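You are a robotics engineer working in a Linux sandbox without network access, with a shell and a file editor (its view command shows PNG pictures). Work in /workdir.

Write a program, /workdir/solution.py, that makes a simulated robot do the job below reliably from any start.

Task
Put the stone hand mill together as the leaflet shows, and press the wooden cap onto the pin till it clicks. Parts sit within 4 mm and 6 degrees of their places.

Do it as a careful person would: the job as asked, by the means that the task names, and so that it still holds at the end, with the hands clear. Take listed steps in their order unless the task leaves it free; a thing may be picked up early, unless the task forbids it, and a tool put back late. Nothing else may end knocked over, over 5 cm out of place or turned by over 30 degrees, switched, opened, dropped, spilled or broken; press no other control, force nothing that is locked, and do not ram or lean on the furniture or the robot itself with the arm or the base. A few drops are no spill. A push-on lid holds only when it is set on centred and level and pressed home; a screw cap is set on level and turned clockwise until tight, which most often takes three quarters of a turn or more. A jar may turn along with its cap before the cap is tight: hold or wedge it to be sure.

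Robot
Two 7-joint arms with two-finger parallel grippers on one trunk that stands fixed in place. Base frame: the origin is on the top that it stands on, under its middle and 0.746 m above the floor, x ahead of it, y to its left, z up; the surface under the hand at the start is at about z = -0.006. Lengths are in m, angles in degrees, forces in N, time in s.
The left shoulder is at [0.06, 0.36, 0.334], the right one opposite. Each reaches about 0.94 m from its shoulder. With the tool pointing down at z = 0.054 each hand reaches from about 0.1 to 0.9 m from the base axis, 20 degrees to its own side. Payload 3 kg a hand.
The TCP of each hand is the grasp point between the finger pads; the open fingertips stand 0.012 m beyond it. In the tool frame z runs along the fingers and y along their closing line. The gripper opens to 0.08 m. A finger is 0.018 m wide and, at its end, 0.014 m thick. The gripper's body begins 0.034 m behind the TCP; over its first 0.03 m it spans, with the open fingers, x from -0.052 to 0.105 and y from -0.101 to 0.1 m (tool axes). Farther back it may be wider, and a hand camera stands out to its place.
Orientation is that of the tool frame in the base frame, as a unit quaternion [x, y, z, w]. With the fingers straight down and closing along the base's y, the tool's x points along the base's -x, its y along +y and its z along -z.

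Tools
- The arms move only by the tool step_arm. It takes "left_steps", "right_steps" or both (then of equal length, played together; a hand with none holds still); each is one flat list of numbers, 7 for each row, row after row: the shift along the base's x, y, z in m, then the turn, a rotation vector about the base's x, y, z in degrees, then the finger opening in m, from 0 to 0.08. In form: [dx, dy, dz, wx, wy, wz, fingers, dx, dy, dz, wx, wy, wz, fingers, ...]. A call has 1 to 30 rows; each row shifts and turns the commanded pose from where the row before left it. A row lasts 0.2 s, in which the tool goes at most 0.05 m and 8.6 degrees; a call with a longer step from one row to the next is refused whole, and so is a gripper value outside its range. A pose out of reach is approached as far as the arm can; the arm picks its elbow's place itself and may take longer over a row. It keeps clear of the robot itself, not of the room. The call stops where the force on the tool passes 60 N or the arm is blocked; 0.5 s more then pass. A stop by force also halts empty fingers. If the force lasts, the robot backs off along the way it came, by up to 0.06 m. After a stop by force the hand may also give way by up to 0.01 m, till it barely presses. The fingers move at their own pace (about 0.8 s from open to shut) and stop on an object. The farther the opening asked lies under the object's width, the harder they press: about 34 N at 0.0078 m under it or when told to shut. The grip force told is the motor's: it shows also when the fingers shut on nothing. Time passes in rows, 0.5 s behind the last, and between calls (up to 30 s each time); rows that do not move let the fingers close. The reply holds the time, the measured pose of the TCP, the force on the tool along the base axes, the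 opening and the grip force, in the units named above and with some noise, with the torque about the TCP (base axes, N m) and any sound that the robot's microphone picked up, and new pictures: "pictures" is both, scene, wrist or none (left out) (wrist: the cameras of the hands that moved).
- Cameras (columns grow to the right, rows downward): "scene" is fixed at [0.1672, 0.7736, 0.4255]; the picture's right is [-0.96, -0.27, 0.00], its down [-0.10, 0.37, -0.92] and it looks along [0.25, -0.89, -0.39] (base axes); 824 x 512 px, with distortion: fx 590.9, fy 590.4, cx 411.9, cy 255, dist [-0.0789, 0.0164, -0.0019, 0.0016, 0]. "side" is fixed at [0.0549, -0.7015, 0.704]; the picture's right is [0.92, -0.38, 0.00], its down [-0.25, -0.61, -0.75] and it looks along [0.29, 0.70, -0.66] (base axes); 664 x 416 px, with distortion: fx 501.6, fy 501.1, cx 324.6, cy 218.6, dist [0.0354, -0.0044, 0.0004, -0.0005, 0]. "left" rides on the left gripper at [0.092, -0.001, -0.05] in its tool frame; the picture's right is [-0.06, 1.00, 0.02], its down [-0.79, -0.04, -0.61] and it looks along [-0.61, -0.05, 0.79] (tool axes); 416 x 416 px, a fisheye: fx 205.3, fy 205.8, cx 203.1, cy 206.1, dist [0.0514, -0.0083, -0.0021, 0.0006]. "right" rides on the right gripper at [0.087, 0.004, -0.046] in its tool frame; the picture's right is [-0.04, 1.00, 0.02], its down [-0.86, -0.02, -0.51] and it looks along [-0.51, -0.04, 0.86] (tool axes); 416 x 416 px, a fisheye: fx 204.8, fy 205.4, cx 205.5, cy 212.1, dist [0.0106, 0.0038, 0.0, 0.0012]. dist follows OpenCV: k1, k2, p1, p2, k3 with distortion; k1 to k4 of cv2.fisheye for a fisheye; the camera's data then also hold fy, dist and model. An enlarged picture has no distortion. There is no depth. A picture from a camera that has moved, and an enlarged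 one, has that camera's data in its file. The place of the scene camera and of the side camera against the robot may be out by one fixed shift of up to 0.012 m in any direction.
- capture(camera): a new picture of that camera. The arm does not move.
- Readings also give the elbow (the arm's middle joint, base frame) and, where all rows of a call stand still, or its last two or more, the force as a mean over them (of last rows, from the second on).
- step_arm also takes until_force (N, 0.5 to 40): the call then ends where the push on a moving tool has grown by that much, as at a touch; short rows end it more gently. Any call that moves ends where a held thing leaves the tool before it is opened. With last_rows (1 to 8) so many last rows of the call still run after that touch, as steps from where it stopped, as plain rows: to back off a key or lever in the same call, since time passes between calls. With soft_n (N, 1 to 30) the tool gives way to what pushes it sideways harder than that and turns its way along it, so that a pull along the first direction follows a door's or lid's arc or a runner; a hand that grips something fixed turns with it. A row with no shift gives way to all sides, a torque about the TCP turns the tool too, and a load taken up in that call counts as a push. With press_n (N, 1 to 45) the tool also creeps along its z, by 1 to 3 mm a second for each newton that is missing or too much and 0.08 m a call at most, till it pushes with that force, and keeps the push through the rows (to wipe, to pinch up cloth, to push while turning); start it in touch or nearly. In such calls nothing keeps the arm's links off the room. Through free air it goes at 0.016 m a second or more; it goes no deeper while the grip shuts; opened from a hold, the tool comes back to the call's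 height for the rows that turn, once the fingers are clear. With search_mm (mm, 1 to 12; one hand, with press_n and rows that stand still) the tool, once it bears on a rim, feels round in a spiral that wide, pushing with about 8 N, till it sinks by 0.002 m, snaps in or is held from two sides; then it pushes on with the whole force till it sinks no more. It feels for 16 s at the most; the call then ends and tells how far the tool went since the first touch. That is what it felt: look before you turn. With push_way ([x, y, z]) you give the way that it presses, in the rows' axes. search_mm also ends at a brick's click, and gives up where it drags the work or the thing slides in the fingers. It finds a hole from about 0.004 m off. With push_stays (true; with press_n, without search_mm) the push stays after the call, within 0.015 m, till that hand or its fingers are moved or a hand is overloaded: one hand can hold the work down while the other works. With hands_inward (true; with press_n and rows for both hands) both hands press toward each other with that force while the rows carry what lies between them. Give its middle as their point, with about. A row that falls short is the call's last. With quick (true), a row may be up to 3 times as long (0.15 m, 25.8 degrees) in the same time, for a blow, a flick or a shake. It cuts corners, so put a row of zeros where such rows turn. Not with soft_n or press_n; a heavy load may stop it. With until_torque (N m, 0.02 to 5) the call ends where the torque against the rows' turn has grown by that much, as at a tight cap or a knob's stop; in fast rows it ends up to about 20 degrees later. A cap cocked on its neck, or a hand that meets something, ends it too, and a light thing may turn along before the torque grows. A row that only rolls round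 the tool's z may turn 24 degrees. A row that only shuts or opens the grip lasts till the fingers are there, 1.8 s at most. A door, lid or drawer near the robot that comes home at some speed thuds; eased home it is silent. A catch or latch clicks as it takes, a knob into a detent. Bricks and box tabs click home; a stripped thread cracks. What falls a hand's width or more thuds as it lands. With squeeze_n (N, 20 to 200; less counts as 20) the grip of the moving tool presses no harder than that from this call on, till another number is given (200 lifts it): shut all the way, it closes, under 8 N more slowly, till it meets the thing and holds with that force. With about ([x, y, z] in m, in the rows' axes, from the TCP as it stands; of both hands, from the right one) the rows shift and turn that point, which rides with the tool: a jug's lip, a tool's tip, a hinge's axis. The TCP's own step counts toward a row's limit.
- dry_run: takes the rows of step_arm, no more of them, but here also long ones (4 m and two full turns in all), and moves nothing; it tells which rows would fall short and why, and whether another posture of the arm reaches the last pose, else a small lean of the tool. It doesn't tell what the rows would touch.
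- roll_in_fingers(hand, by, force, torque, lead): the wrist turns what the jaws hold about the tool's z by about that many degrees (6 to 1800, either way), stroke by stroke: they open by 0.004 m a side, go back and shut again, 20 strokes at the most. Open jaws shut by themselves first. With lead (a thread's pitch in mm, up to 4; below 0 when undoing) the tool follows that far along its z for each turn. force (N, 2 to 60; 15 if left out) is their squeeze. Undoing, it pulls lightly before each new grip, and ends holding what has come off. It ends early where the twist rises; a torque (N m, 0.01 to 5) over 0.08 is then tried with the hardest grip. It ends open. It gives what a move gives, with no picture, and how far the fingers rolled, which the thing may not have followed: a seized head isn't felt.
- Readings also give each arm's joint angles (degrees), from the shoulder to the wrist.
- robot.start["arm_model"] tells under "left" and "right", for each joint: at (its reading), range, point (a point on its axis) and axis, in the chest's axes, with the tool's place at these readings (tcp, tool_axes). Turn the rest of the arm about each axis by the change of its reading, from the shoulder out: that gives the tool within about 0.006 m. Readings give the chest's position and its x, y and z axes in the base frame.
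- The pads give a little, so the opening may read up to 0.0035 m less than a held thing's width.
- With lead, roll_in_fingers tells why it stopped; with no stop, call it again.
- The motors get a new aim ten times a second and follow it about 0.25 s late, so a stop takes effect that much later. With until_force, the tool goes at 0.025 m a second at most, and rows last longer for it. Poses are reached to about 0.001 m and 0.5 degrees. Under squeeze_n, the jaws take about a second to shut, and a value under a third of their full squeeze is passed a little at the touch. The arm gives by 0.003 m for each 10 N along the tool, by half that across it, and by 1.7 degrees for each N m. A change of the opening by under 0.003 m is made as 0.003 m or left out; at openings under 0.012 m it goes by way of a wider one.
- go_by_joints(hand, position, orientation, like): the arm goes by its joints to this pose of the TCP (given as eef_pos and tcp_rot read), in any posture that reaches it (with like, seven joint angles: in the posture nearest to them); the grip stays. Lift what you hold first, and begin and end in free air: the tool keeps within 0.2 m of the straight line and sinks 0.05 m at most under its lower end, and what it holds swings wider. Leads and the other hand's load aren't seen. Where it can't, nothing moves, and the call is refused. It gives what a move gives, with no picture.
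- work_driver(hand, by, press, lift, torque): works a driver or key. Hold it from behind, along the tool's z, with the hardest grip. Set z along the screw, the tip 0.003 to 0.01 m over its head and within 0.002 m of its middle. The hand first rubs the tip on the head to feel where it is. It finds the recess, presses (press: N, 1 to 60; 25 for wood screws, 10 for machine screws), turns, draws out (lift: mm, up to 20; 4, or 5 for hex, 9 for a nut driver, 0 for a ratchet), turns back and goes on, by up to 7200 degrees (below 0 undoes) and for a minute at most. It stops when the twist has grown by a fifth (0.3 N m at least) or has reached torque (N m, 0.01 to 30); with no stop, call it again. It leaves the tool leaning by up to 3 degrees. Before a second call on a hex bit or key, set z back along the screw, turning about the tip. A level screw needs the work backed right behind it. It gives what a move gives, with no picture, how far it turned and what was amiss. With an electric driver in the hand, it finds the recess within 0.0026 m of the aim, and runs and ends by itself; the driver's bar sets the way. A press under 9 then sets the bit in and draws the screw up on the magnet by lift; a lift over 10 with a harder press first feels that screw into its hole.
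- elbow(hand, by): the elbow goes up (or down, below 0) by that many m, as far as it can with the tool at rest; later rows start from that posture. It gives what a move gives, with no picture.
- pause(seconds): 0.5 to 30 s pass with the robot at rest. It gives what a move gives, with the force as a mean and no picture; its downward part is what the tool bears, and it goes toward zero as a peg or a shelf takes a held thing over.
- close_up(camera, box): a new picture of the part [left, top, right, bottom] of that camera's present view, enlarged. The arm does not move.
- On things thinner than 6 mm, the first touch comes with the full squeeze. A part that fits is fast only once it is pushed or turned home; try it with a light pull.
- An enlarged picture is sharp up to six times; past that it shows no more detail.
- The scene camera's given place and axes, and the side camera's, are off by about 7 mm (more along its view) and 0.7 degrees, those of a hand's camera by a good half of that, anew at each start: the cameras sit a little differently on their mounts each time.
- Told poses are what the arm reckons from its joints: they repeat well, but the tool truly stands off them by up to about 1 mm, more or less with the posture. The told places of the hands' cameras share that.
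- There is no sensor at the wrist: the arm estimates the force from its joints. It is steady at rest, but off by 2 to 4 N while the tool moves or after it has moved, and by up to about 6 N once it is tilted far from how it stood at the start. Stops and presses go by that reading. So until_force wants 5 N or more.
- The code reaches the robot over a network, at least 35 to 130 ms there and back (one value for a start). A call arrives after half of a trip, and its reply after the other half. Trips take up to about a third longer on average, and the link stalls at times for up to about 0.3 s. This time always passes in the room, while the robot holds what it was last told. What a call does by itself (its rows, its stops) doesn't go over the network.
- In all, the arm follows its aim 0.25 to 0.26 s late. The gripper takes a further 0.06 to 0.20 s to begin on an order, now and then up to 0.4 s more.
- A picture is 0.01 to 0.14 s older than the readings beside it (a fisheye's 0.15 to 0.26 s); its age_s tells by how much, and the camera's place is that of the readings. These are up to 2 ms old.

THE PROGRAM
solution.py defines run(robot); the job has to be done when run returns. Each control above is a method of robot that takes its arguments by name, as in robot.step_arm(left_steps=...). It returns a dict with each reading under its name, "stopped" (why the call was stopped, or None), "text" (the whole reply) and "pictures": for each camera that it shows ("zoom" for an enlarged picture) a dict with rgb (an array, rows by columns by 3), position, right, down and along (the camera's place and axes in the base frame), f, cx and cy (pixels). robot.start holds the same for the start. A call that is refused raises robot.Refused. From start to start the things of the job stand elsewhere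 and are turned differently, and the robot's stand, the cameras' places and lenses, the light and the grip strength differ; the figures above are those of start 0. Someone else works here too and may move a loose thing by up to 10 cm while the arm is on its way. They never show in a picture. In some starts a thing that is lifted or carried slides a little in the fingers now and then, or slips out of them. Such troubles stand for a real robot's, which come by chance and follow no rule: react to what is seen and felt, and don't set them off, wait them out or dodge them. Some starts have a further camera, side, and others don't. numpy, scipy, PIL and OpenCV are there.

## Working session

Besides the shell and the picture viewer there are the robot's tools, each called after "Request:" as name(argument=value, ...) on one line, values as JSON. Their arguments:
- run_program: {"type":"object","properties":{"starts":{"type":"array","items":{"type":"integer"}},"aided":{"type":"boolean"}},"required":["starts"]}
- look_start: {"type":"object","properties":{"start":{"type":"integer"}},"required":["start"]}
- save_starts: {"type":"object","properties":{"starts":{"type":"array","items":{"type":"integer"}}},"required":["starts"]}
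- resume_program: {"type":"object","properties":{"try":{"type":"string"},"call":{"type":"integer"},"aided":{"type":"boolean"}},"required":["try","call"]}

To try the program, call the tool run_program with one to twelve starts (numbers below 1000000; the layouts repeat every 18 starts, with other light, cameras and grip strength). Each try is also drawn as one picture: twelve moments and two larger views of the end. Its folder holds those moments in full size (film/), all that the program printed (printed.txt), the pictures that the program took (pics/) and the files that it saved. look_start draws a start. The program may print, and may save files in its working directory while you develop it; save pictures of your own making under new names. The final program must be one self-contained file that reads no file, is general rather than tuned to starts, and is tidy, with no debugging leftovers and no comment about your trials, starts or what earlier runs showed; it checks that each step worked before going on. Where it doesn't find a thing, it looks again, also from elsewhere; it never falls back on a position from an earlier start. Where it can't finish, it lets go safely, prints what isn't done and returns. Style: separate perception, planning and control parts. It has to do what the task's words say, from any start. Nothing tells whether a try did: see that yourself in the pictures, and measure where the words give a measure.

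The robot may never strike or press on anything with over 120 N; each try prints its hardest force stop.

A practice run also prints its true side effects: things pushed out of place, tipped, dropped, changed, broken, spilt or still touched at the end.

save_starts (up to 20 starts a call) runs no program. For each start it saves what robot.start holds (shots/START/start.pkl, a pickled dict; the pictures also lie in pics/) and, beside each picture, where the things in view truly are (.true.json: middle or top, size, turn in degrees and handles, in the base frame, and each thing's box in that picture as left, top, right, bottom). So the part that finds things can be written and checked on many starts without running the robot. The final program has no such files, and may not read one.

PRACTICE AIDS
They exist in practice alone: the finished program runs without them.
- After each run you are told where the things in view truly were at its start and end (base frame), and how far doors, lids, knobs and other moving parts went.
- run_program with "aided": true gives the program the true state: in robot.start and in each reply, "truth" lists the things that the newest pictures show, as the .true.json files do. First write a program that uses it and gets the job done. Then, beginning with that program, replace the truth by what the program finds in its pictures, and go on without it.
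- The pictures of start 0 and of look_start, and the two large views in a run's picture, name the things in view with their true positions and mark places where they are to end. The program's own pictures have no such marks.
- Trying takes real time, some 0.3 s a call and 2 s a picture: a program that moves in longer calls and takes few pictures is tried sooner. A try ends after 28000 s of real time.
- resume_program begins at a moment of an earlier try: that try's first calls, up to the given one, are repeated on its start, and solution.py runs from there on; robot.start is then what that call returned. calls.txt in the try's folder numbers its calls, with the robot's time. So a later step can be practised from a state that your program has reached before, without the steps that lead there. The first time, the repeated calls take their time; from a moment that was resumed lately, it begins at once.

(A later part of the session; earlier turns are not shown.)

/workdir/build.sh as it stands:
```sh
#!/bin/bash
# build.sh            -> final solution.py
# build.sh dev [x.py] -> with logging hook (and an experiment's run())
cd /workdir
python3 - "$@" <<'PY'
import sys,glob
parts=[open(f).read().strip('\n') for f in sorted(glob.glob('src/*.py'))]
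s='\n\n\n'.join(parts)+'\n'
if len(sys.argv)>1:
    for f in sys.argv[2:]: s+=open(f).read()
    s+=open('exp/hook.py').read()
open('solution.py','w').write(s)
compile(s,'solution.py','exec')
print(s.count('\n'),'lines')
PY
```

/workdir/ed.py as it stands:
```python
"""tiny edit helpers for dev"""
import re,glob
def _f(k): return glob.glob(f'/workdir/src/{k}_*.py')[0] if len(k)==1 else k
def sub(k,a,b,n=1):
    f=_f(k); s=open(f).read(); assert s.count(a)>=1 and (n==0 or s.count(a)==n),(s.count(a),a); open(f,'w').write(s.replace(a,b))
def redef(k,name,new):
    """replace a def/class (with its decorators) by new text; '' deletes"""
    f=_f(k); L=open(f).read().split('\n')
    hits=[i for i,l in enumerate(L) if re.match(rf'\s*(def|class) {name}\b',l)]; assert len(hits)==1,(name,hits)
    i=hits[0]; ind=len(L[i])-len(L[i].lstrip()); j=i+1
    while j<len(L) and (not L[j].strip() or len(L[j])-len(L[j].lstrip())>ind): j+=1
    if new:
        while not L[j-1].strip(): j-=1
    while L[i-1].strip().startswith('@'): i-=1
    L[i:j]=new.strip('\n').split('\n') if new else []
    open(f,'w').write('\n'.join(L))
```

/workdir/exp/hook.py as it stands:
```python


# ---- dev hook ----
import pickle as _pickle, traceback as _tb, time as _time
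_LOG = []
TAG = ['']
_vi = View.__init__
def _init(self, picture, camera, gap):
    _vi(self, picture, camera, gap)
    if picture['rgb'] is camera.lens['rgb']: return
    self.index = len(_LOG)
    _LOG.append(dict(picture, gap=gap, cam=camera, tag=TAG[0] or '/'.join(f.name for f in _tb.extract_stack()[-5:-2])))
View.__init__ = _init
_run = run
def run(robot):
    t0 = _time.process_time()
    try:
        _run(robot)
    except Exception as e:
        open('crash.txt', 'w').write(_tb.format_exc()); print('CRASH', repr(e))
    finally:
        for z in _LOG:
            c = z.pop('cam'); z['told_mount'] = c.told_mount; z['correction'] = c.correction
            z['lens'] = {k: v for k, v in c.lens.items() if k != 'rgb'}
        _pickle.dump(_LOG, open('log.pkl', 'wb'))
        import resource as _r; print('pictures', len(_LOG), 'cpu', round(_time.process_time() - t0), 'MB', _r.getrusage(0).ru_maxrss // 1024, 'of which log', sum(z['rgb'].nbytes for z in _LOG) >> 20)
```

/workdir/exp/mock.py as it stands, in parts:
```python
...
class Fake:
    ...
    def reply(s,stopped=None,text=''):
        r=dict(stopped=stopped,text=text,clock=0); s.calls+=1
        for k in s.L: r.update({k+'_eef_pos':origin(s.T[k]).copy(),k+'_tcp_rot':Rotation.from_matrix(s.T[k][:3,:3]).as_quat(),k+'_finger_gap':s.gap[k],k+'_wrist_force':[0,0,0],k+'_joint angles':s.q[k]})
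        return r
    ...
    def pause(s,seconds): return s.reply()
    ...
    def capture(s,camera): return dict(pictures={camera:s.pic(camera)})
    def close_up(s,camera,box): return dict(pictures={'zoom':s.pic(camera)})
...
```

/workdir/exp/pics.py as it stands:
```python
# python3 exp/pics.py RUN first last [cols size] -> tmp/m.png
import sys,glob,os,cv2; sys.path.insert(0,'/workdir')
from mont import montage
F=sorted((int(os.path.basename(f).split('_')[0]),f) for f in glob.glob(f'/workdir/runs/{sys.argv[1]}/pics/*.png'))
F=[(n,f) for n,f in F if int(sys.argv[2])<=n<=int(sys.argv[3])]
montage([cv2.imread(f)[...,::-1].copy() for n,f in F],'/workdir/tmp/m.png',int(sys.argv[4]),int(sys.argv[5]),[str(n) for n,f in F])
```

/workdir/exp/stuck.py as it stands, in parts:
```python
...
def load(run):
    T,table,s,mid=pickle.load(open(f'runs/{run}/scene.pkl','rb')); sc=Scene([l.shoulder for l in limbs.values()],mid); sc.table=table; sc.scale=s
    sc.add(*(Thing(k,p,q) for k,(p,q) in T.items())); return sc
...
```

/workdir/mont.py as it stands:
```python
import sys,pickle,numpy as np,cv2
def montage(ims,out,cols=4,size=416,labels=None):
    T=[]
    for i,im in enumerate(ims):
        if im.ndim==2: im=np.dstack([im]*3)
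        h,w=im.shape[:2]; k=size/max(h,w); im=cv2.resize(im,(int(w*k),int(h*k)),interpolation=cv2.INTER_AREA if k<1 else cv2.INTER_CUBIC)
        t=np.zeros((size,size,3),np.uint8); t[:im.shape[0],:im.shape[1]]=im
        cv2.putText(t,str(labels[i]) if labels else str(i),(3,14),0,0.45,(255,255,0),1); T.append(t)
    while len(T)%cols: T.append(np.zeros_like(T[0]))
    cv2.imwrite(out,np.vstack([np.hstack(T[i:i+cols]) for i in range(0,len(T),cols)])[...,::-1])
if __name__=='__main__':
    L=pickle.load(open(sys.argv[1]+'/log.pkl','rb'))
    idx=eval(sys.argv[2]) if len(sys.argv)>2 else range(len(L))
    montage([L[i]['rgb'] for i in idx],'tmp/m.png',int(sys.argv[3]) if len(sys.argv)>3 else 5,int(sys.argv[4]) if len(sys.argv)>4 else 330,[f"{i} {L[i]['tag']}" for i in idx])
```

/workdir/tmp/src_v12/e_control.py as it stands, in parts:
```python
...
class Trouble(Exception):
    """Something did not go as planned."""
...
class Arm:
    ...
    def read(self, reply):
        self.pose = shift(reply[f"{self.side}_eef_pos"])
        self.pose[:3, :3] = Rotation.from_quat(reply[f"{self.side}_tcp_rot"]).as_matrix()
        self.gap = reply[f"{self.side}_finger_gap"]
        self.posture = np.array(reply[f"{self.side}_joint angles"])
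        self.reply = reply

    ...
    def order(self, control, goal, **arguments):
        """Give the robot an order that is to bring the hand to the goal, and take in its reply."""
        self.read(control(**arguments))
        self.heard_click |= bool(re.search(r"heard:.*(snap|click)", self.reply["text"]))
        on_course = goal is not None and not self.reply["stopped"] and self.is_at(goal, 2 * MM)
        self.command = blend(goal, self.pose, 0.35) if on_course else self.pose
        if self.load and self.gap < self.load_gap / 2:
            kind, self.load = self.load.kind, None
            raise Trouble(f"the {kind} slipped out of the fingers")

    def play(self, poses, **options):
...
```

Request:
run_program(starts=[168,169,170,171,172,173,174,175,176,177,178,179])

```text
start 168: the program ran to its end; ended at 754 s after 481 calls; force stops 0; side effects: none; picture: runs/062_start168/film.png
truly, at the start (base frame, m): stone mill base middle [0.351, -0.027, 0.019], turned -92.0 degrees; steel pivot pin middle [0.375, -0.245, 0.032], turned -72.0 degrees; upper millstone middle [0.303, 0.245, 0.016], turned 127.0 degrees; wooden bridge middle [0.25, -0.388, 0.004], turned 96.0 degrees; wooden mill handle middle [0.436, -0.235, 0.035], turned -9.0 degrees; wooden pin cap middle [0.217, -0.264, 0.003], turned -156.0 degrees; hand mill leaflet middle [0.611, 0.007, 0.125], turned -85.0 degrees; beech socket board middle [0.337, -0.29, 0.004], turned -85.0 degrees; square beech board middle [0.28, 0.18, -0.003], turned -82.0 degrees
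truly, at the end (base frame, m): stone mill base middle [0.351, -0.027, 0.019], turned -92.0 degrees; steel pivot pin middle [0.351, -0.027, 0.055], turned -92.0 degrees; upper millstone middle [0.35, -0.026, 0.055], turned 43.0 degrees; wooden bridge middle [0.351, -0.027, 0.068], turned -137.0 degrees; wooden mill handle middle [0.319, 0.007, 0.091], turned 62.0 degrees; wooden pin cap middle [0.351, -0.027, 0.087], turned -125.0 degrees
The mill is assembled.

start 169: the program ran to its end; ended at 910 s after 556 calls; force stops 0; side effects: none; picture: runs/062_start169/film.png
truly, at the start (base frame, m): stone mill base middle [0.263, 0.066, 0.019], turned -112.0 degrees; steel pivot pin middle [0.278, -0.128, 0.033], turned 31.0 degrees; upper millstone middle [0.273, 0.354, 0.015], turned -180.0 degrees; wooden bridge middle [0.347, -0.1, 0.001], turned 105.0 degrees; wooden mill handle middle [0.237, -0.306, 0.036], turned 32.0 degrees; wooden pin cap middle [0.176, -0.109, 0.011], turned 7.0 degrees; hand mill leaflet middle [0.551, -0.003, 0.123], turned -97.0 degrees; square beech board middle [0.29, 0.33, -0.005], turned -99.0 degrees; beech socket board middle [0.235, -0.174, 0.003], turned -87.0 degrees
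truly, at the end (base frame, m): stone mill base middle [0.261, 0.068, 0.019], turned -111.0 degrees; steel pivot pin middle [0.262, 0.067, 0.057], turned 50.0 degrees; upper millstone middle [0.263, 0.067, 0.057], turned -126.0 degrees; wooden bridge middle [0.262, 0.067, 0.071], turned 54.0 degrees; wooden mill handle middle [0.303, 0.037, 0.096], turned 9.0 degrees; wooden pin cap middle [0.262, 0.067, 0.091], turned 33.0 degrees
The mill is assembled.

start 170: the program ran to its end; ended at 750 s after 469 calls; force stops 0; side effects: none; picture: runs/062_start170/film.png
truly, at the start (base frame, m): stone mill base middle [0.355, -0.033, 0.023], turned -94.0 degrees; steel pivot pin middle [0.404, -0.229, 0.038], turned 27.0 degrees; upper millstone middle [0.3, 0.205, 0.018], turned 104.0 degrees; wooden bridge middle [0.326, -0.417, 0.001], turned 170.0 degrees; wooden mill handle middle [0.279, -0.252, 0.052], turned 58.0 degrees; wooden pin cap middle [0.235, -0.361, 0.004], turned 167.0 degrees; hand mill leaflet middle [0.616, 0.004, 0.124], turned -84.0 degrees; beech socket board middle [0.362, -0.283, 0.005], turned -83.0 degrees; square beech board middle [0.275, 0.187, -0.003], turned -86.0 degrees
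truly, at the end (base frame, m): stone mill base middle [0.355, -0.034, 0.023], turned -94.0 degrees; steel pivot pin middle [0.355, -0.033, 0.063], turned 31.0 degrees; upper millstone middle [0.355, -0.034, 0.064], turned 43.0 degrees; wooden bridge middle [0.355, -0.034, 0.079], turned -138.0 degrees; wooden mill handle middle [0.319, 0.006, 0.106], turned 72.0 degrees; wooden pin cap middle [0.355, -0.033, 0.102], turned 72.0 degrees
Trouble: the pin did not sit well in the fingers.
The mill is assembled.

start 171: the program ran to its end; ended at 752 s after 467 calls; force stops 0; side effects: none; picture: runs/062_start171/film.png
truly, at the start (base frame, m): stone mill base middle [0.318, -0.003, 0.024], turned -79.0 degrees; steel pivot pin middle [0.367, -0.19, 0.039], turned 170.0 degrees; upper millstone middle [0.304, 0.253, 0.019], turned 149.0 degrees; wooden bridge middle [0.252, -0.366, 0.003], turned -167.0 degrees; wooden mill handle middle [0.394, -0.211, 0.053], turned -43.0 degrees; wooden pin cap middle [0.363, -0.377, 0.005], turned -162.0 degrees; hand mill leaflet middle [0.6, -0.007, 0.126], turned -91.0 degrees; beech socket board middle [0.315, -0.234, 0.006], turned -94.0 degrees; square beech board middle [0.282, 0.261, -0.002], turned -111.0 degrees
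truly, at the end (base frame, m): stone mill base middle [0.32, -0.004, 0.024], turned -79.0 degrees; steel pivot pin middle [0.32, -0.004, 0.065], turned 156.0 degrees; upper millstone middle [0.319, -0.004, 0.065], turned 61.0 degrees; wooden bridge middle [0.32, -0.004, 0.08], turned 61.0 degrees; wooden mill handle middle [0.273, 0.023, 0.107], turned -27.0 degrees; wooden pin cap middle [0.32, -0.004, 0.102], turned -92.0 degrees
The mill is assembled.

start 172: the program ran to its end; ended at 754 s after 478 calls; force stops 0; side effects: none; picture: runs/062_start172/film.png
truly, at the start (base frame, m): stone mill base middle [0.312, -0.088, 0.026], turned -93.0 degrees; steel pivot pin middle [0.363, -0.264, 0.04], turned 126.0 degrees; upper millstone middle [0.358, 0.152, 0.021], turned -26.0 degrees; wooden bridge middle [0.316, -0.463, 0.006], turned -32.0 degrees; wooden mill handle middle [0.176, -0.269, 0.009], turned 80.0 degrees; wooden pin cap middle [0.387, -0.323, 0.018], turned -103.0 degrees; hand mill leaflet middle [0.603, -0.1, 0.129], turned -100.0 degrees; beech socket board middle [0.313, -0.307, 0.009], turned -95.0 degrees; square beech board middle [0.322, 0.14, 0.001], turned -96.0 degrees
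truly, at the end (base frame, m): stone mill base middle [0.312, -0.088, 0.026], turned -93.0 degrees; steel pivot pin middle [0.313, -0.088, 0.065], turned 161.0 degrees; upper millstone middle [0.312, -0.088, 0.065], turned -53.0 degrees; wooden bridge middle [0.312, -0.088, 0.08], turned 127.0 degrees; wooden mill handle middle [0.353, -0.057, 0.105], turned 75.0 degrees; wooden pin cap middle [0.313, -0.088, 0.101], turned -86.0 degrees
The mill is assembled.

start 173: the program ran to its end; ended at 1362 s after 789 calls; force stops 0; side effects: none; picture: runs/062_start173/film.png
truly, at the start (base frame, m): stone mill base middle [0.294, 0.01, 0.023], turned -90.0 degrees; steel pivot pin middle [0.416, -0.241, 0.037], turned -62.0 degrees; upper millstone middle [0.301, 0.272, 0.019], turned -49.0 degrees; wooden bridge middle [0.421, -0.406, 0.009], turned -91.0 degrees; wooden mill handle middle [0.356, -0.317, 0.051], turned 125.0 degrees; wooden pin cap middle [0.199, -0.291, 0.005], turned 81.0 degrees; hand mill leaflet middle [0.604, -0.012, 0.126], turned -90.0 degrees; beech socket board middle [0.356, -0.268, 0.006], turned -111.0 degrees; square beech board middle [0.296, 0.273, -0.002], turned -74.0 degrees
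truly, at the end (base frame, m): stone mill base middle [0.294, 0.009, 0.023], turned -90.0 degrees; steel pivot pin middle [0.294, 0.01, 0.062], turned -22.0 degrees; upper millstone middle [0.294, 0.01, 0.062], turned -120.0 degrees; wooden bridge middle [0.294, 0.01, 0.077], turned 60.0 degrees; wooden mill handle middle [0.338, -0.016, 0.102], turned -151.0 degrees; wooden pin cap middle [0.294, 0.01, 0.099], turned 104.0 degrees
Trouble: the bridge slipped out of the fingers.
Trouble: the bridge slipped out of the fingers.
Trouble: the cap seems to have moved.
Trouble: the handle seems to have moved.
Trouble: the handle cannot be made out in the fingers.
The mill is assembled.

start 174: the program ran to its end; ended at 873 s after 551 calls; force stops 0; side effects: none; picture: runs/062_start174/film.png
truly, at the start (base frame, m): stone mill base middle [0.32, 0.05, 0.023], turned -94.0 degrees; steel pivot pin middle [0.375, -0.118, 0.037], turned -109.0 degrees; upper millstone middle [0.337, 0.292, 0.02], turned -42.0 degrees; wooden bridge middle [0.476, -0.179, 0.004], turned 90.0 degrees; wooden mill handle middle [0.266, -0.314, 0.006], turned 29.0 degrees; wooden pin cap middle [0.436, -0.287, 0.006], turned 65.0 degrees; hand mill leaflet middle [0.584, 0.145, 0.128], turned -79.0 degrees; beech socket board middle [0.336, -0.166, 0.007], turned -84.0 degrees; square beech board middle [0.305, 0.302, 0.0], turned -103.0 degrees
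truly, at the end (base frame, m): stone mill base middle [0.32, 0.05, 0.023], turned -94.0 degrees; steel pivot pin middle [0.319, 0.05, 0.06], turned -61.0 degrees; upper millstone middle [0.319, 0.051, 0.06], turned -137.0 degrees; wooden bridge middle [0.319, 0.051, 0.074], turned 43.0 degrees; wooden mill handle middle [0.352, 0.016, 0.098], turned 50.0 degrees; wooden pin cap middle [0.32, 0.05, 0.095], turned -178.0 degrees
Trouble: the bridge seems to have moved.
Trouble: the handle did not sit well in the fingers.
The mill is assembled.

start 175: the program ran to its end; ended at 695 s after 438 calls; force stops 0; side effects: none; picture: runs/062_start175/film.png
truly, at the start (base frame, m): stone mill base middle [0.264, 0.031, 0.02], turned -107.0 degrees; steel pivot pin middle [0.308, -0.198, 0.033], turned 146.0 degrees; upper millstone middle [0.344, 0.256, 0.016], turned -105.0 degrees; wooden bridge middle [0.378, -0.172, 0.001], turned 67.0 degrees; wooden mill handle middle [0.352, -0.286, 0.036], turned -1.0 degrees; wooden pin cap middle [0.131, -0.239, 0.003], turned 106.0 degrees; hand mill leaflet middle [0.573, 0.026, 0.125], turned -96.0 degrees; beech socket board middle [0.257, -0.232, 0.004], turned -101.0 degrees; square beech board middle [0.313, 0.255, -0.003], turned -95.0 degrees
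truly, at the end (base frame, m): stone mill base middle [0.264, 0.032, 0.02], turned -107.0 degrees; steel pivot pin middle [0.264, 0.031, 0.056], turned -177.0 degrees; upper millstone middle [0.265, 0.031, 0.057], turned -120.0 degrees; wooden bridge middle [0.265, 0.031, 0.07], turned 60.0 degrees; wooden mill handle middle [0.307, 0.007, 0.094], turned 22.0 degrees; wooden pin cap middle [0.263, 0.031, 0.091], turned 61.0 degrees
The mill is assembled.

start 176: the program ran to its end; ended at 738 s after 466 calls; force stops 0; side effects: none; picture: runs/062_start176/film.png
truly, at the start (base frame, m): stone mill base middle [0.284, 0.018, 0.02], turned -97.0 degrees; steel pivot pin middle [0.301, -0.178, 0.034], turned -122.0 degrees; upper millstone middle [0.253, 0.27, 0.016], turned -62.0 degrees; wooden bridge middle [0.165, -0.209, 0.006], turned 34.0 degrees; wooden mill handle middle [0.42, -0.173, 0.037], turned -137.0 degrees; wooden pin cap middle [0.34, -0.21, 0.013], turned -100.0 degrees; hand mill leaflet middle [0.564, 0.022, 0.125], turned -89.0 degrees; square beech board middle [0.284, 0.235, -0.003], turned -75.0 degrees
truly, at the end (base frame, m): stone mill base middle [0.284, 0.018, 0.02], turned -97.0 degrees; steel pivot pin middle [0.284, 0.017, 0.057], turned -106.0 degrees; upper millstone middle [0.284, 0.018, 0.058], turned -134.0 degrees; wooden bridge middle [0.284, 0.018, 0.071], turned 46.0 degrees; wooden mill handle middle [0.318, -0.016, 0.096], turned -130.0 degrees; wooden pin cap middle [0.284, 0.017, 0.092], turned -63.0 degrees
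Trouble: the bridge slipped out of the fingers.
The mill is assembled.

start 177: the program ran to its end; ended at 689 s after 435 calls; force stops 0; side effects: none; picture: runs/062_start177/film.png
truly, at the start (base frame, m): stone mill base middle [0.318, 0.037, 0.019], turned -92.0 degrees; steel pivot pin middle [0.336, -0.158, 0.032], turned -104.0 degrees; upper millstone middle [0.305, 0.274, 0.016], turned 29.0 degrees; wooden bridge middle [0.22, -0.158, 0.01], turned -71.0 degrees; wooden mill handle middle [0.247, -0.316, 0.035], turned -165.0 degrees; wooden pin cap middle [0.295, -0.125, 0.012], turned -145.0 degrees; hand mill leaflet middle [0.585, -0.014, 0.125], turned -84.0 degrees; beech socket board middle [0.308, -0.184, 0.004], turned -74.0 degrees; square beech board middle [0.329, 0.248, -0.003], turned -82.0 degrees
truly, at the end (base frame, m): stone mill base middle [0.317, 0.037, 0.019], turned -92.0 degrees; steel pivot pin middle [0.317, 0.037, 0.055], turned -89.0 degrees; upper millstone middle [0.318, 0.037, 0.055], turned 60.0 degrees; wooden bridge middle [0.318, 0.037, 0.068], turned -121.0 degrees; wooden mill handle middle [0.278, 0.06, 0.091], turned 92.0 degrees; wooden pin cap middle [0.317, 0.037, 0.087], turned -131.0 degrees
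The mill is assembled.

start 178: the program ran to its end; ended at 789 s after 513 calls; force stops 0; side effects: none; picture: runs/062_start178/film.png
truly, at the start (base frame, m): stone mill base middle [0.324, 0.065, 0.023], turned -85.0 degrees; steel pivot pin middle [0.368, -0.123, 0.037], turned 159.0 degrees; upper millstone middle [0.315, 0.29, 0.019], turned 138.0 degrees; wooden bridge middle [0.235, -0.188, 0.011], turned 127.0 degrees; wooden mill handle middle [0.333, -0.296, 0.05], turned -118.0 degrees; wooden pin cap middle [0.409, -0.083, 0.005], turned -179.0 degrees; hand mill leaflet middle [0.586, 0.076, 0.127], turned -87.0 degrees; square beech board middle [0.302, 0.268, -0.001], turned -80.0 degrees; beech socket board middle [0.362, -0.209, 0.006], turned -48.0 degrees
truly, at the end (base frame, m): stone mill base middle [0.324, 0.064, 0.023], turned -85.0 degrees; steel pivot pin middle [0.324, 0.065, 0.061], turned -164.0 degrees; upper millstone middle [0.323, 0.064, 0.061], turned 59.0 degrees; wooden bridge middle [0.324, 0.065, 0.075], turned 60.0 degrees; wooden mill handle middle [0.28, 0.089, 0.1], turned -90.0 degrees; wooden pin cap middle [0.324, 0.065, 0.096], turned 175.0 degrees
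Trouble: the bridge slipped out of the fingers.
The mill is assembled.

start 179: the program ran to its end; ended at 1009 s after 643 calls; force stops 0; side effects: none; picture: runs/062_start179/film.png
truly, at the start (base frame, m): stone mill base middle [0.28, -0.225, 0.024], turned -115.0 degrees; steel pivot pin middle [0.309, -0.447, 0.037], turned -67.0 degrees; upper millstone middle [0.265, -0.006, 0.02], turned -155.0 degrees; wooden bridge middle [0.131, -0.567, 0.004], turned 137.0 degrees; wooden mill handle middle [0.374, -0.412, 0.041], turned -32.0 degrees; wooden pin cap middle [0.271, -0.552, 0.016], turned -45.0 degrees; hand mill leaflet middle [0.558, -0.29, 0.127], turned -90.0 degrees; beech socket board middle [0.268, -0.496, 0.007], turned -86.0 degrees; square beech board middle [0.285, -0.004, 0.0], turned -97.0 degrees
truly, at the end (base frame, m): stone mill base middle [0.28, -0.225, 0.024], turned -116.0 degrees; steel pivot pin middle [0.28, -0.225, 0.061], turned -27.0 degrees; upper millstone middle [0.281, -0.225, 0.062], turned 142.0 degrees; wooden bridge middle [0.281, -0.225, 0.076], turned -38.0 degrees; wooden mill handle middle [0.25, -0.263, 0.101], turned -28.0 degrees; wooden pin cap middle [0.28, -0.225, 0.098], turned 12.0 degrees
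Trouble: the left arm was stopped on its way.
Trouble: the stone slipped out of the fingers.
Trouble: the stone did not sit well in the fingers.
The mill is assembled.
```

View /workdir/runs/062_start179/film.png

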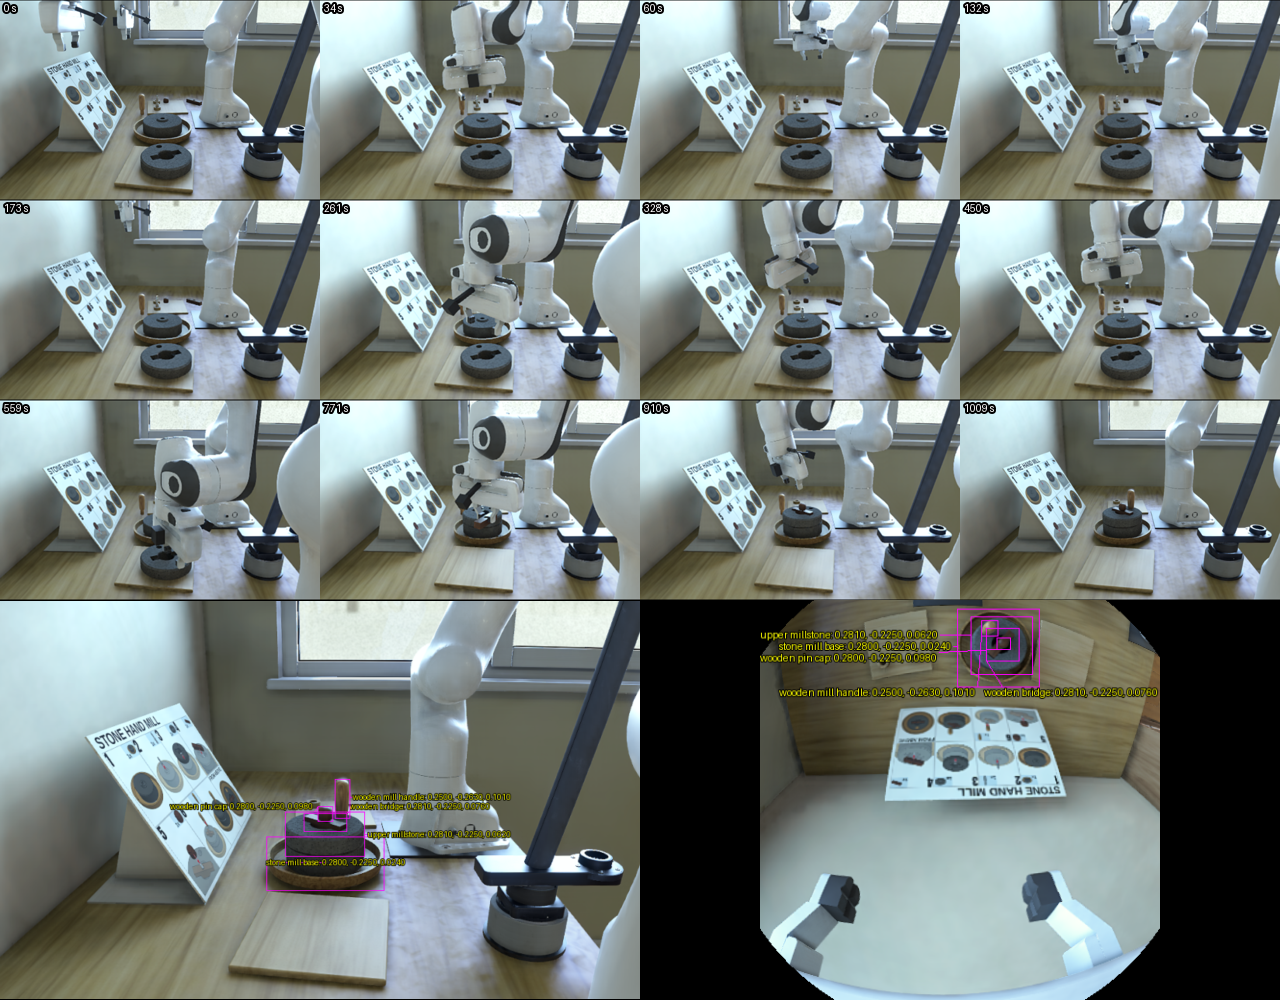

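```bash
cd /workdir && python3 - <<'E'
L=[l.split() for l in open('runs/062_start179/calls.txt')]
ab={'step_arm':'s','go_by_joints':'J','pause':'.','close_up':'z','capture':'c'}
prev=0; out=[]
for l in L[:330]:
    t=float(l[1]); k=ab.get(l[3],l[3]); out.append((f'[{l[0]}]' if int(l[0])%10==0 else '')+k+(f'{t-prev:.1f}' if k in 'sJ' else '')+''.join(l[4:])); prev=t
print(' '.join(out))
E
```

```text
c c J1.8 J1.7 J1.7 . . c J1.7 [10]J1.6 . . c J3.0 J1.5 . . z J2.4 [20]. . z J2.4 . z J1.3 . . z [30]J2.1 . z J2.3 . z J5.5 J2.1 . . [40]c J1.4 . c J1.6 . . c J2.1 . [50]c J1.6 . . c J2.3 . c J15.2 . [60]z J2.5 . z J2.7 . z J15.6 J1.5 . [70]. z J2.8 . z J2.7 . z J15.5 J1.7 [80]. . z J2.6 . z J2.6 . z J9.4 [90]. . z J2.7 . z J2.7 . z J9.4 [100]J1.7 J2.0 . z J2.4 . z J2.4 . . [110]z J1.7 J1.7 . . z J2.2 . z J2.3 [120]. z J2.5 J2.2 . c J1.2 . . c [130]J2.0 . . c J1.3 . . c J1.6 . [140]c J1.5 . . c J17.9 . . z J2.6 [150]. z J2.7 . z s10.4 J2.1 J2.0 J1.7 J1.6 [160]s1.6 . z s1.1 s5.6 . z s1.5 s1.8 s1.2 [170]. z s2.3 J1.9 s1.5 . . z . z [180]s1.5 s4.1 s1.2 s1.4 s1.4 s1.6 s1.7 J2.6 . z [190]. z J2.6 . z . z J2.7 . z [200]. z s5.9 J1.8 J1.7 J1.7 J1.7 s1.8 . z [210]s1.1 s5.4 . z s2.3 s1.6 s1.5 s1.2 . . [220]z s1.8 . . z J5.5 s1.6 s1.6 J1.7 . [230]. c s2.1 J1.6 J1.5 s2.2 . c J1.4 . [240]. c J2.1 . . c J1.4 . . c [250]J1.7 . c J1.4 . c J1.7 . . c [260]J1.5 . c J1.4 . . c J19.2 . . [270]z J2.6 . z J2.8 . z J6.8 J2.0 J1.7 [280]J1.7 . . z . z J2.6 . z . [290]z J2.7 . z . z s5.3 J1.7 J1.7 J1.7 [300]J1.7 s1.8 . z s1.1 s5.4 . z s2.0 s1.6 [310]s1.7 s1.2 s0.8 . . z s7.3 s1.4 s1.4 s1.2 [320]s1.5 s1.4 J1.3 . z J2.7 . z J2.9 . [330]z
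```

```bash
cd /workdir && sed -n 218,228p runs/062_start179/calls.txt; cat > solution.py <<'E'
def run(robot):
    print([l for l in robot.start["text"].split("\n") if not l.startswith(("right", "chest"))])
    robot.capture(camera="scene"); robot.capture(camera="left")
E
```

```text
218 353.5 s pause
219 354.6 s pause
220 354.6 s close_up
221 356.4 s step_arm
222 357.5 s pause
223 358.6 s pause
224 358.7 s close_up
225 364.2 s go_by_joints
226 365.8 s step_arm
227 367.4 s step_arm
228 369.1 s go_by_joints
```

Request:
resume_program(try="062_start179", call=221)

```text
start 179: the program ran to its end; ended at 357 s after 2 calls; force stops 0; side effects: none; picture: runs/063_start179/film.png
truly, at the start (base frame, m): stone mill base middle [0.28, -0.225, 0.024], turned -115.0 degrees; steel pivot pin middle [0.309, -0.447, 0.037], turned -67.0 degrees; upper millstone middle [0.265, -0.006, 0.02], turned -155.0 degrees; wooden bridge middle [0.131, -0.567, 0.004], turned 137.0 degrees; wooden mill handle middle [0.374, -0.412, 0.041], turned -32.0 degrees; wooden pin cap middle [0.271, -0.552, 0.016], turned -45.0 degrees; hand mill leaflet middle [0.558, -0.29, 0.127], turned -90.0 degrees; beech socket board middle [0.268, -0.496, 0.007], turned -86.0 degrees; square beech board middle [0.285, -0.004, 0.0], turned -97.0 degrees
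truly, at the end (base frame, m): stone mill base middle [0.28, -0.225, 0.024], turned -115.0 degrees; steel pivot pin middle [0.28, -0.225, 0.061], turned -24.0 degrees; upper millstone middle [0.265, -0.001, 0.02], turned -155.0 degrees; wooden bridge middle [0.131, -0.567, 0.004], turned 137.0 degrees; wooden mill handle middle [0.374, -0.412, 0.041], turned -32.0 degrees; wooden pin cap middle [0.271, -0.552, 0.016], turned -45.0 degrees; square beech board middle [0.285, -0.004, 0.0], turned -97.0 degrees; hand mill leaflet middle [0.558, -0.29, 0.127], turned -90.0 degrees
['clock: 356.4', 'left_eef_pos: [0.2465, 0.0347, 0.1235]', 'left_tcp_rot: [-0.211, 0.977, -0.008, 0.002]', 'left_wrist_force: [1.0, 1.0, -1.2]', 'left_moment: [-0.15, 0.13, -0.21]', 'left_finger_gap: 0.0399', 'left_gripper_force: 0.1', 'left_joint angles: [50.8, -3.4, 9.8, 161.5, 1.8, 20.9, 83.3]', 'left_elbow: [0.089, 0.3029, 0.6539]', "left joints allow a turn about the tool's z of: [290.0, -30.0]", 'stopped in row 5 (left hand): the held thing left the tool; the commanded pose is now the measured one']
```

```bash
cd /workdir && cat > tmp/e5.py <<'E'
exec(open('ed.py').read())
sub('e','''        if self.load and self.gap < self.load_gap / 2:
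            kind, self.load = self.load.kind, None
            raise Trouble(f"the {kind} slipped out of the fingers")
''','''        if self.load and self.has_lost_load():
            kind, self.load = self.load.kind, None
            raise Trouble(f"the {kind} slipped out of the fingers")

    def has_lost_load(self):
        """Whether the fingers have shut on nothing; where the robot tells of a loss, they get the time for that."""
        if "left the tool" in self.reply["text"]:
            self.gap = self.robot.pause(seconds=0.5)[f"{self.side}_finger_gap"]
        return self.gap < self.load_gap / 2
''')
E
python3 tmp/e5.py; ./build.sh; ls runs/062_start173/pics/*.png | tail -62 | head -1;  ls runs/062_start173/pics/*.png | tail -1; A=$(basename $(ls runs/062_start173/pics/*.png | tail -60 | head -1) | cut -d_ -f1); python3 exp/pics.py 062_start173 $A 999 12 130
```

```text
2313 lines
runs/062_start173/pics/594_right.png
runs/062_start173/pics/841_zoom.png
```

View /workdir/tmp/m.png

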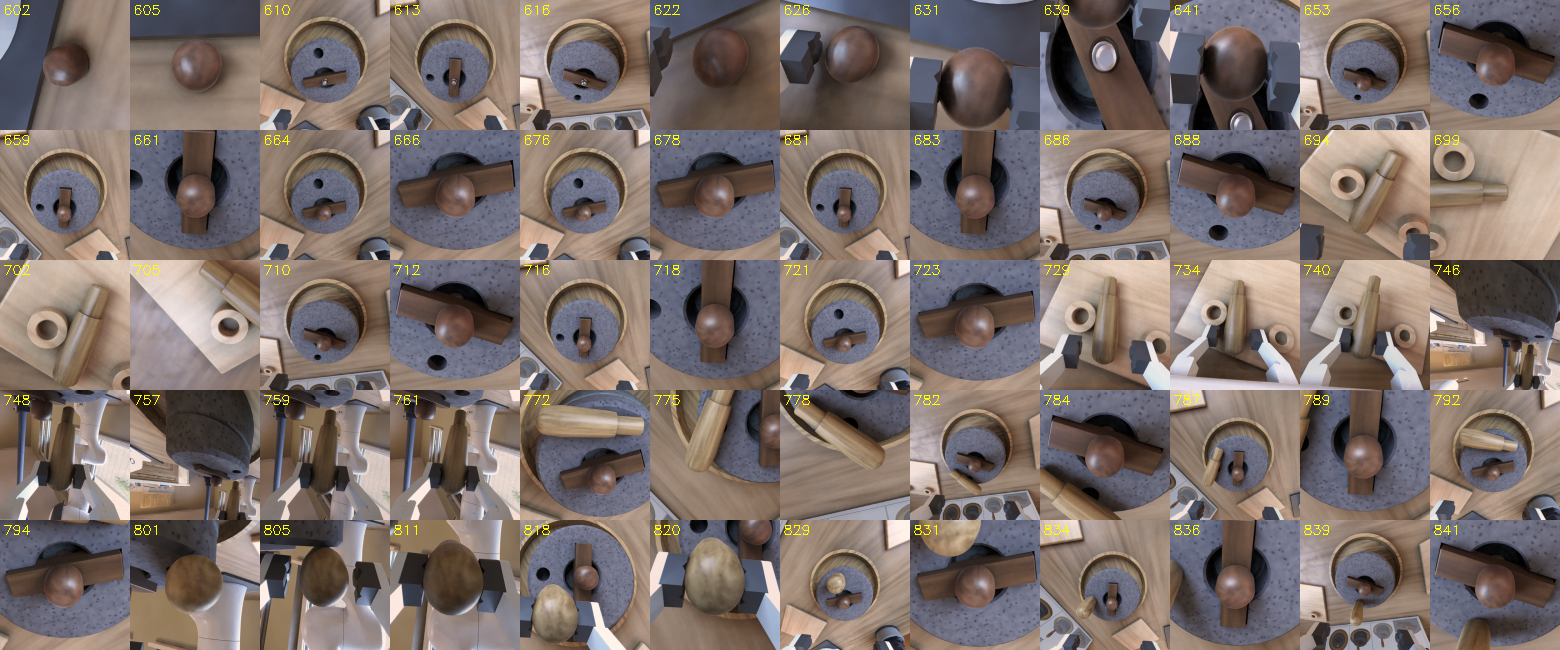

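```bash
cd /workdir && python3 exp/pics.py 062_start173 385 600 12 130; cp tmp/m.png tmp/m1.png; python3 exp/pics.py 062_start173 734 761 4 390
```

```text
(no output)
```

View /workdir/tmp/m1.png

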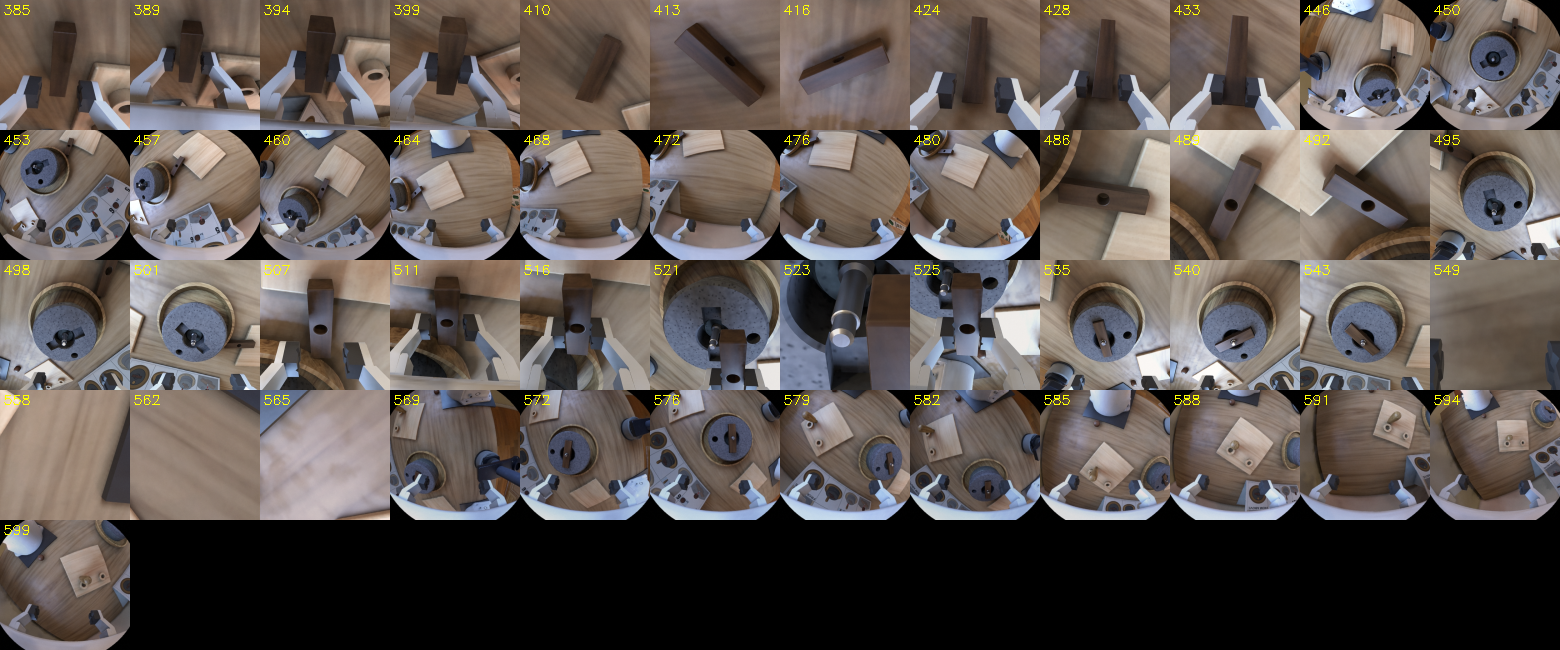

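View /workdir/tmp/m.png

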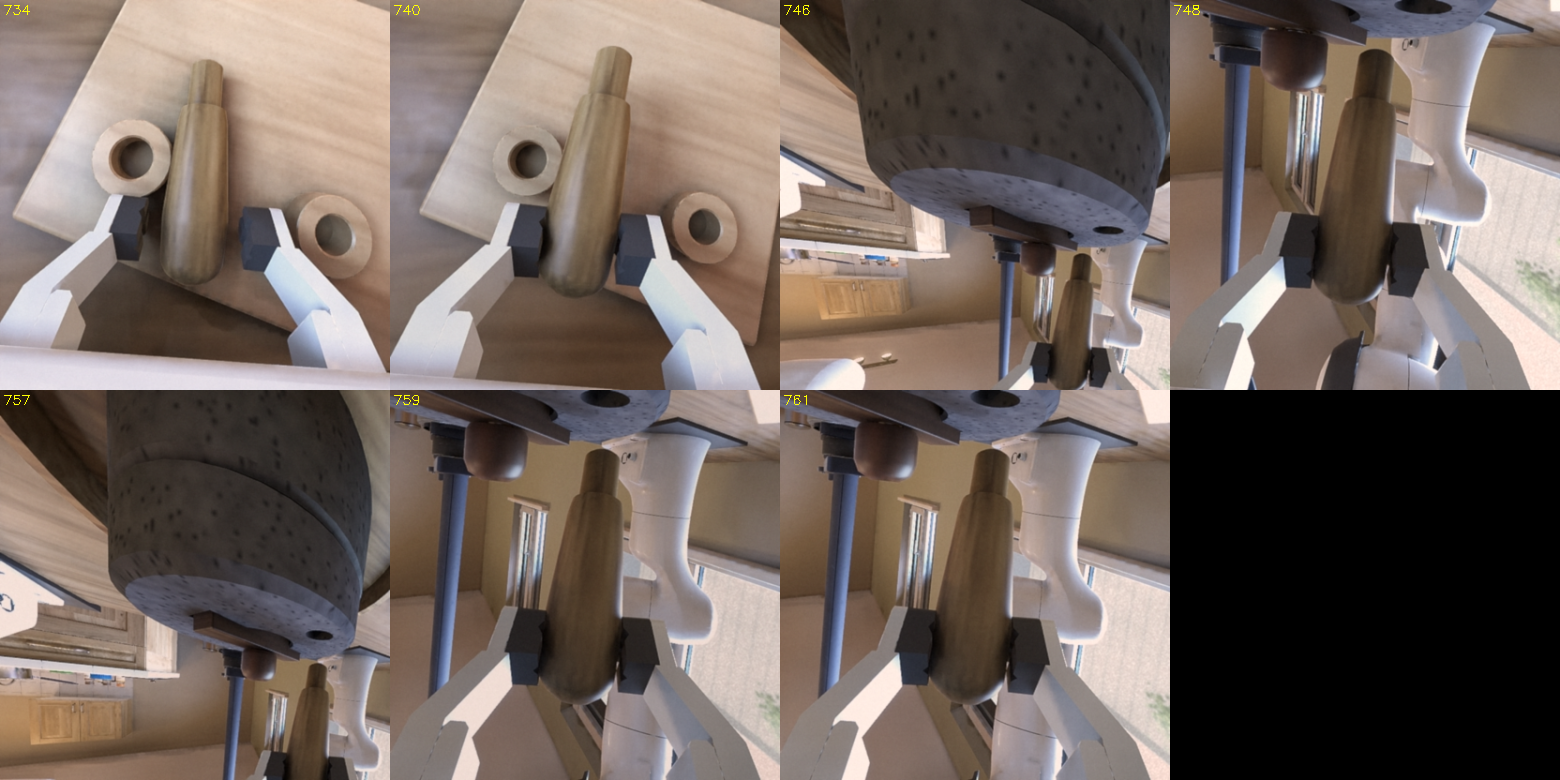

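```bash
cd /workdir && cat > exp/callof.py <<'E'
import sys,glob,os
run=sys.argv[1]
P=sorted(n for n in (int(os.path.basename(f).split('_')[0]) for f in glob.glob(f'/workdir/runs/{run}/pics/*.png')) if n)
L=[l.split() for l in open(f'/workdir/runs/{run}/calls.txt')]
C=[int(l[0]) for l in L if l[3] in('capture','close_up')]
M=dict(zip(C,P)); a,b=(C[min(range(len(P)),key=lambda i:abs(P[i]-int(x)))] for x in sys.argv[2:4])
ab={'step_arm':'s','go_by_joints':'J','pause':'.'}
print(' '.join(f"[c{l[0]}=p{M[int(l[0])]}]" if int(l[0]) in M else ab[l[3]]+(f'{float(l[1])-float(k[1]):.1f}' if l[3]!='pause' else '') for k,l in zip(L,L[1:]) if a<=int(l[0])<=b))
E
python3 exp/callof.py 062_start173 616 775; cat > solution.py <<'E'
def run(robot):
    robot.capture(camera="scene")
E
```

```text
[c568=p616] J26.7 J1.9 s4.0 . [c573=p622] s3.8 s4.0 . [c577=p626] s1.8 s1.6 s1.2 . [c582=p631] s3.6 J2.0 J1.9 J2.0 s1.2 . . [c590=p639] . [c592=p641] s1.6 s2.0 s1.2 s1.4 s1.3 s1.4 s1.7 J1.6 J1.6 . . [c604=p653] . [c606=p656] J2.6 . [c609=p659] . [c611=p661] J2.7 . [c614=p664] . [c616=p666] s8.5 J2.6 s2.4 s1.8 s1.4 s0.8 s1.7 J2.5 . [c626=p676] . [c628=p678] J2.6 . [c631=p681] . [c633=p683] J2.6 . [c636=p686] . [c638=p688] s9.5 J2.7 s1.6 . [c643=p694] s1.5 s1.4 J2.5 . [c648=p699] J2.6 . [c651=p702] J2.7 . [c654=p705] J6.6 J1.5 . . [c659=p710] . [c661=p712] J2.6 . . [c665=p716] . [c667=p718] J2.6 . [c670=p721] . [c672=p723] s9.0 J1.8 J1.8 s1.8 . [c678=p729] s1.1 s5.0 . [c682=p734] s1.4 s1.8 s1.2 . . [c688=p740] s4.0 J2.8 J2.9 s1.6 . [c694=p746] . [c696=p748] s2.4 s1.3 s17.2 s1.3 s0.9 s1.2 . . [c705=p757] . [c707=p759] . [c709=p761] s4.2 s1.2 s1.4 s1.7 s1.4 J2.0 J1.9 . . [c719=p772] J2.6 . [c722=p775]
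```

Request:
resume_program(try="062_start173", call=638)

```text
start 173: the program ran to its end; ended at 1114 s after 1 calls; force stops 0; side effects: none; picture: runs/064_start173/film.png
truly, at the start (base frame, m): stone mill base middle [0.294, 0.01, 0.023], turned -90.0 degrees; steel pivot pin middle [0.416, -0.241, 0.037], turned -62.0 degrees; upper millstone middle [0.301, 0.272, 0.019], turned -49.0 degrees; wooden bridge middle [0.421, -0.406, 0.009], turned -91.0 degrees; wooden mill handle middle [0.356, -0.317, 0.051], turned 125.0 degrees; wooden pin cap middle [0.199, -0.291, 0.005], turned 81.0 degrees; hand mill leaflet middle [0.604, -0.012, 0.126], turned -90.0 degrees; beech socket board middle [0.356, -0.268, 0.006], turned -111.0 degrees; square beech board middle [0.296, 0.273, -0.002], turned -74.0 degrees
truly, at the end (base frame, m): stone mill base middle [0.294, 0.009, 0.023], turned -90.0 degrees; steel pivot pin middle [0.294, 0.01, 0.062], turned -22.0 degrees; upper millstone middle [0.294, 0.01, 0.062], turned -120.0 degrees; wooden bridge middle [0.294, 0.01, 0.077], turned 60.0 degrees; wooden mill handle middle [0.383, -0.298, 0.016], turned 89.0 degrees; wooden pin cap middle [0.294, 0.01, 0.099], turned 104.0 degrees; hand mill leaflet middle [0.604, -0.012, 0.126], turned -90.0 degrees; square beech board middle [0.296, 0.273, -0.002], turned -74.0 degrees; beech socket board middle [0.356, -0.268, 0.006], turned -111.0 degrees
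```

```bash
cd /workdir && cat > solution.py <<'E'
def run(robot):
    print([l for l in robot.start["text"].split("\n") if not l.startswith(("left", "chest"))])
    robot.close_up(camera="scene", box=[0, 0, 824, 512]) if False else robot.capture(camera="scene")
    robot.capture(camera="left")
E
```

```text
(no output)
```

Request:
resume_program(try="062_start173", call=578)

```text
start 173: the program ran to its end; ended at 1034 s after 2 calls; force stops 0; side effects: mill parts board is still touched; mill cap is still touched; picture: runs/065_start173/film.png
truly, at the start (base frame, m): stone mill base middle [0.294, 0.01, 0.023], turned -90.0 degrees; steel pivot pin middle [0.416, -0.241, 0.037], turned -62.0 degrees; upper millstone middle [0.301, 0.272, 0.019], turned -49.0 degrees; wooden bridge middle [0.421, -0.406, 0.009], turned -91.0 degrees; wooden mill handle middle [0.356, -0.317, 0.051], turned 125.0 degrees; wooden pin cap middle [0.199, -0.291, 0.005], turned 81.0 degrees; hand mill leaflet middle [0.604, -0.012, 0.126], turned -90.0 degrees; beech socket board middle [0.356, -0.268, 0.006], turned -111.0 degrees; square beech board middle [0.296, 0.273, -0.002], turned -74.0 degrees
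truly, at the end (base frame, m): stone mill base middle [0.294, 0.009, 0.023], turned -90.0 degrees; steel pivot pin middle [0.294, 0.01, 0.062], turned -22.0 degrees; upper millstone middle [0.294, 0.01, 0.062], turned -120.0 degrees; wooden bridge middle [0.293, 0.01, 0.077], turned 60.0 degrees; wooden mill handle middle [0.383, -0.298, 0.016], turned 89.0 degrees; wooden pin cap middle [0.173, -0.352, 0.005], turned 82.0 degrees; beech socket board middle [0.356, -0.268, 0.006], turned -111.0 degrees
['clock: 1033.5', 'right_eef_pos: [0.1784, -0.3507, 0.0162]', 'right_tcp_rot: [-0.059, 0.885, -0.026, -0.461]', 'right_wrist_force: [0.5, -0.9, 0.6]', 'right_mean force: [0.46, -0.98, 0.75]', 'right_moment: [-0.07, -0.21, -0.34]', 'right_finger_gap: 0.0249', 'right_gripper_force: 63.9', 'right_joint angles: [120.4, -37.7, -134.0, 161.2, -41.8, 62.3, 30.7]', 'right_elbow: [0.232, -0.5361, 0.549]', "right joints allow a turn about the tool's z of: [40.0, -30.0]"]
```

```bash
cd /workdir && ./build.sh && python3 exp/pics.py 065_start173 1 9999 2 700; python3 exp/callof.py 062_start173 594 626
```

```text
2313 lines
[c547=p594] J1.5 . . [c551=p599] J16.3 . [c554=p602] J2.8 . [c557=p605] J5.6 J1.9 . . [c562=p610] J2.6 . [c565=p613] J2.6 . [c568=p616] J26.7 J1.9 s4.0 . [c573=p622] s3.8 s4.0 . [c577=p626]
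```

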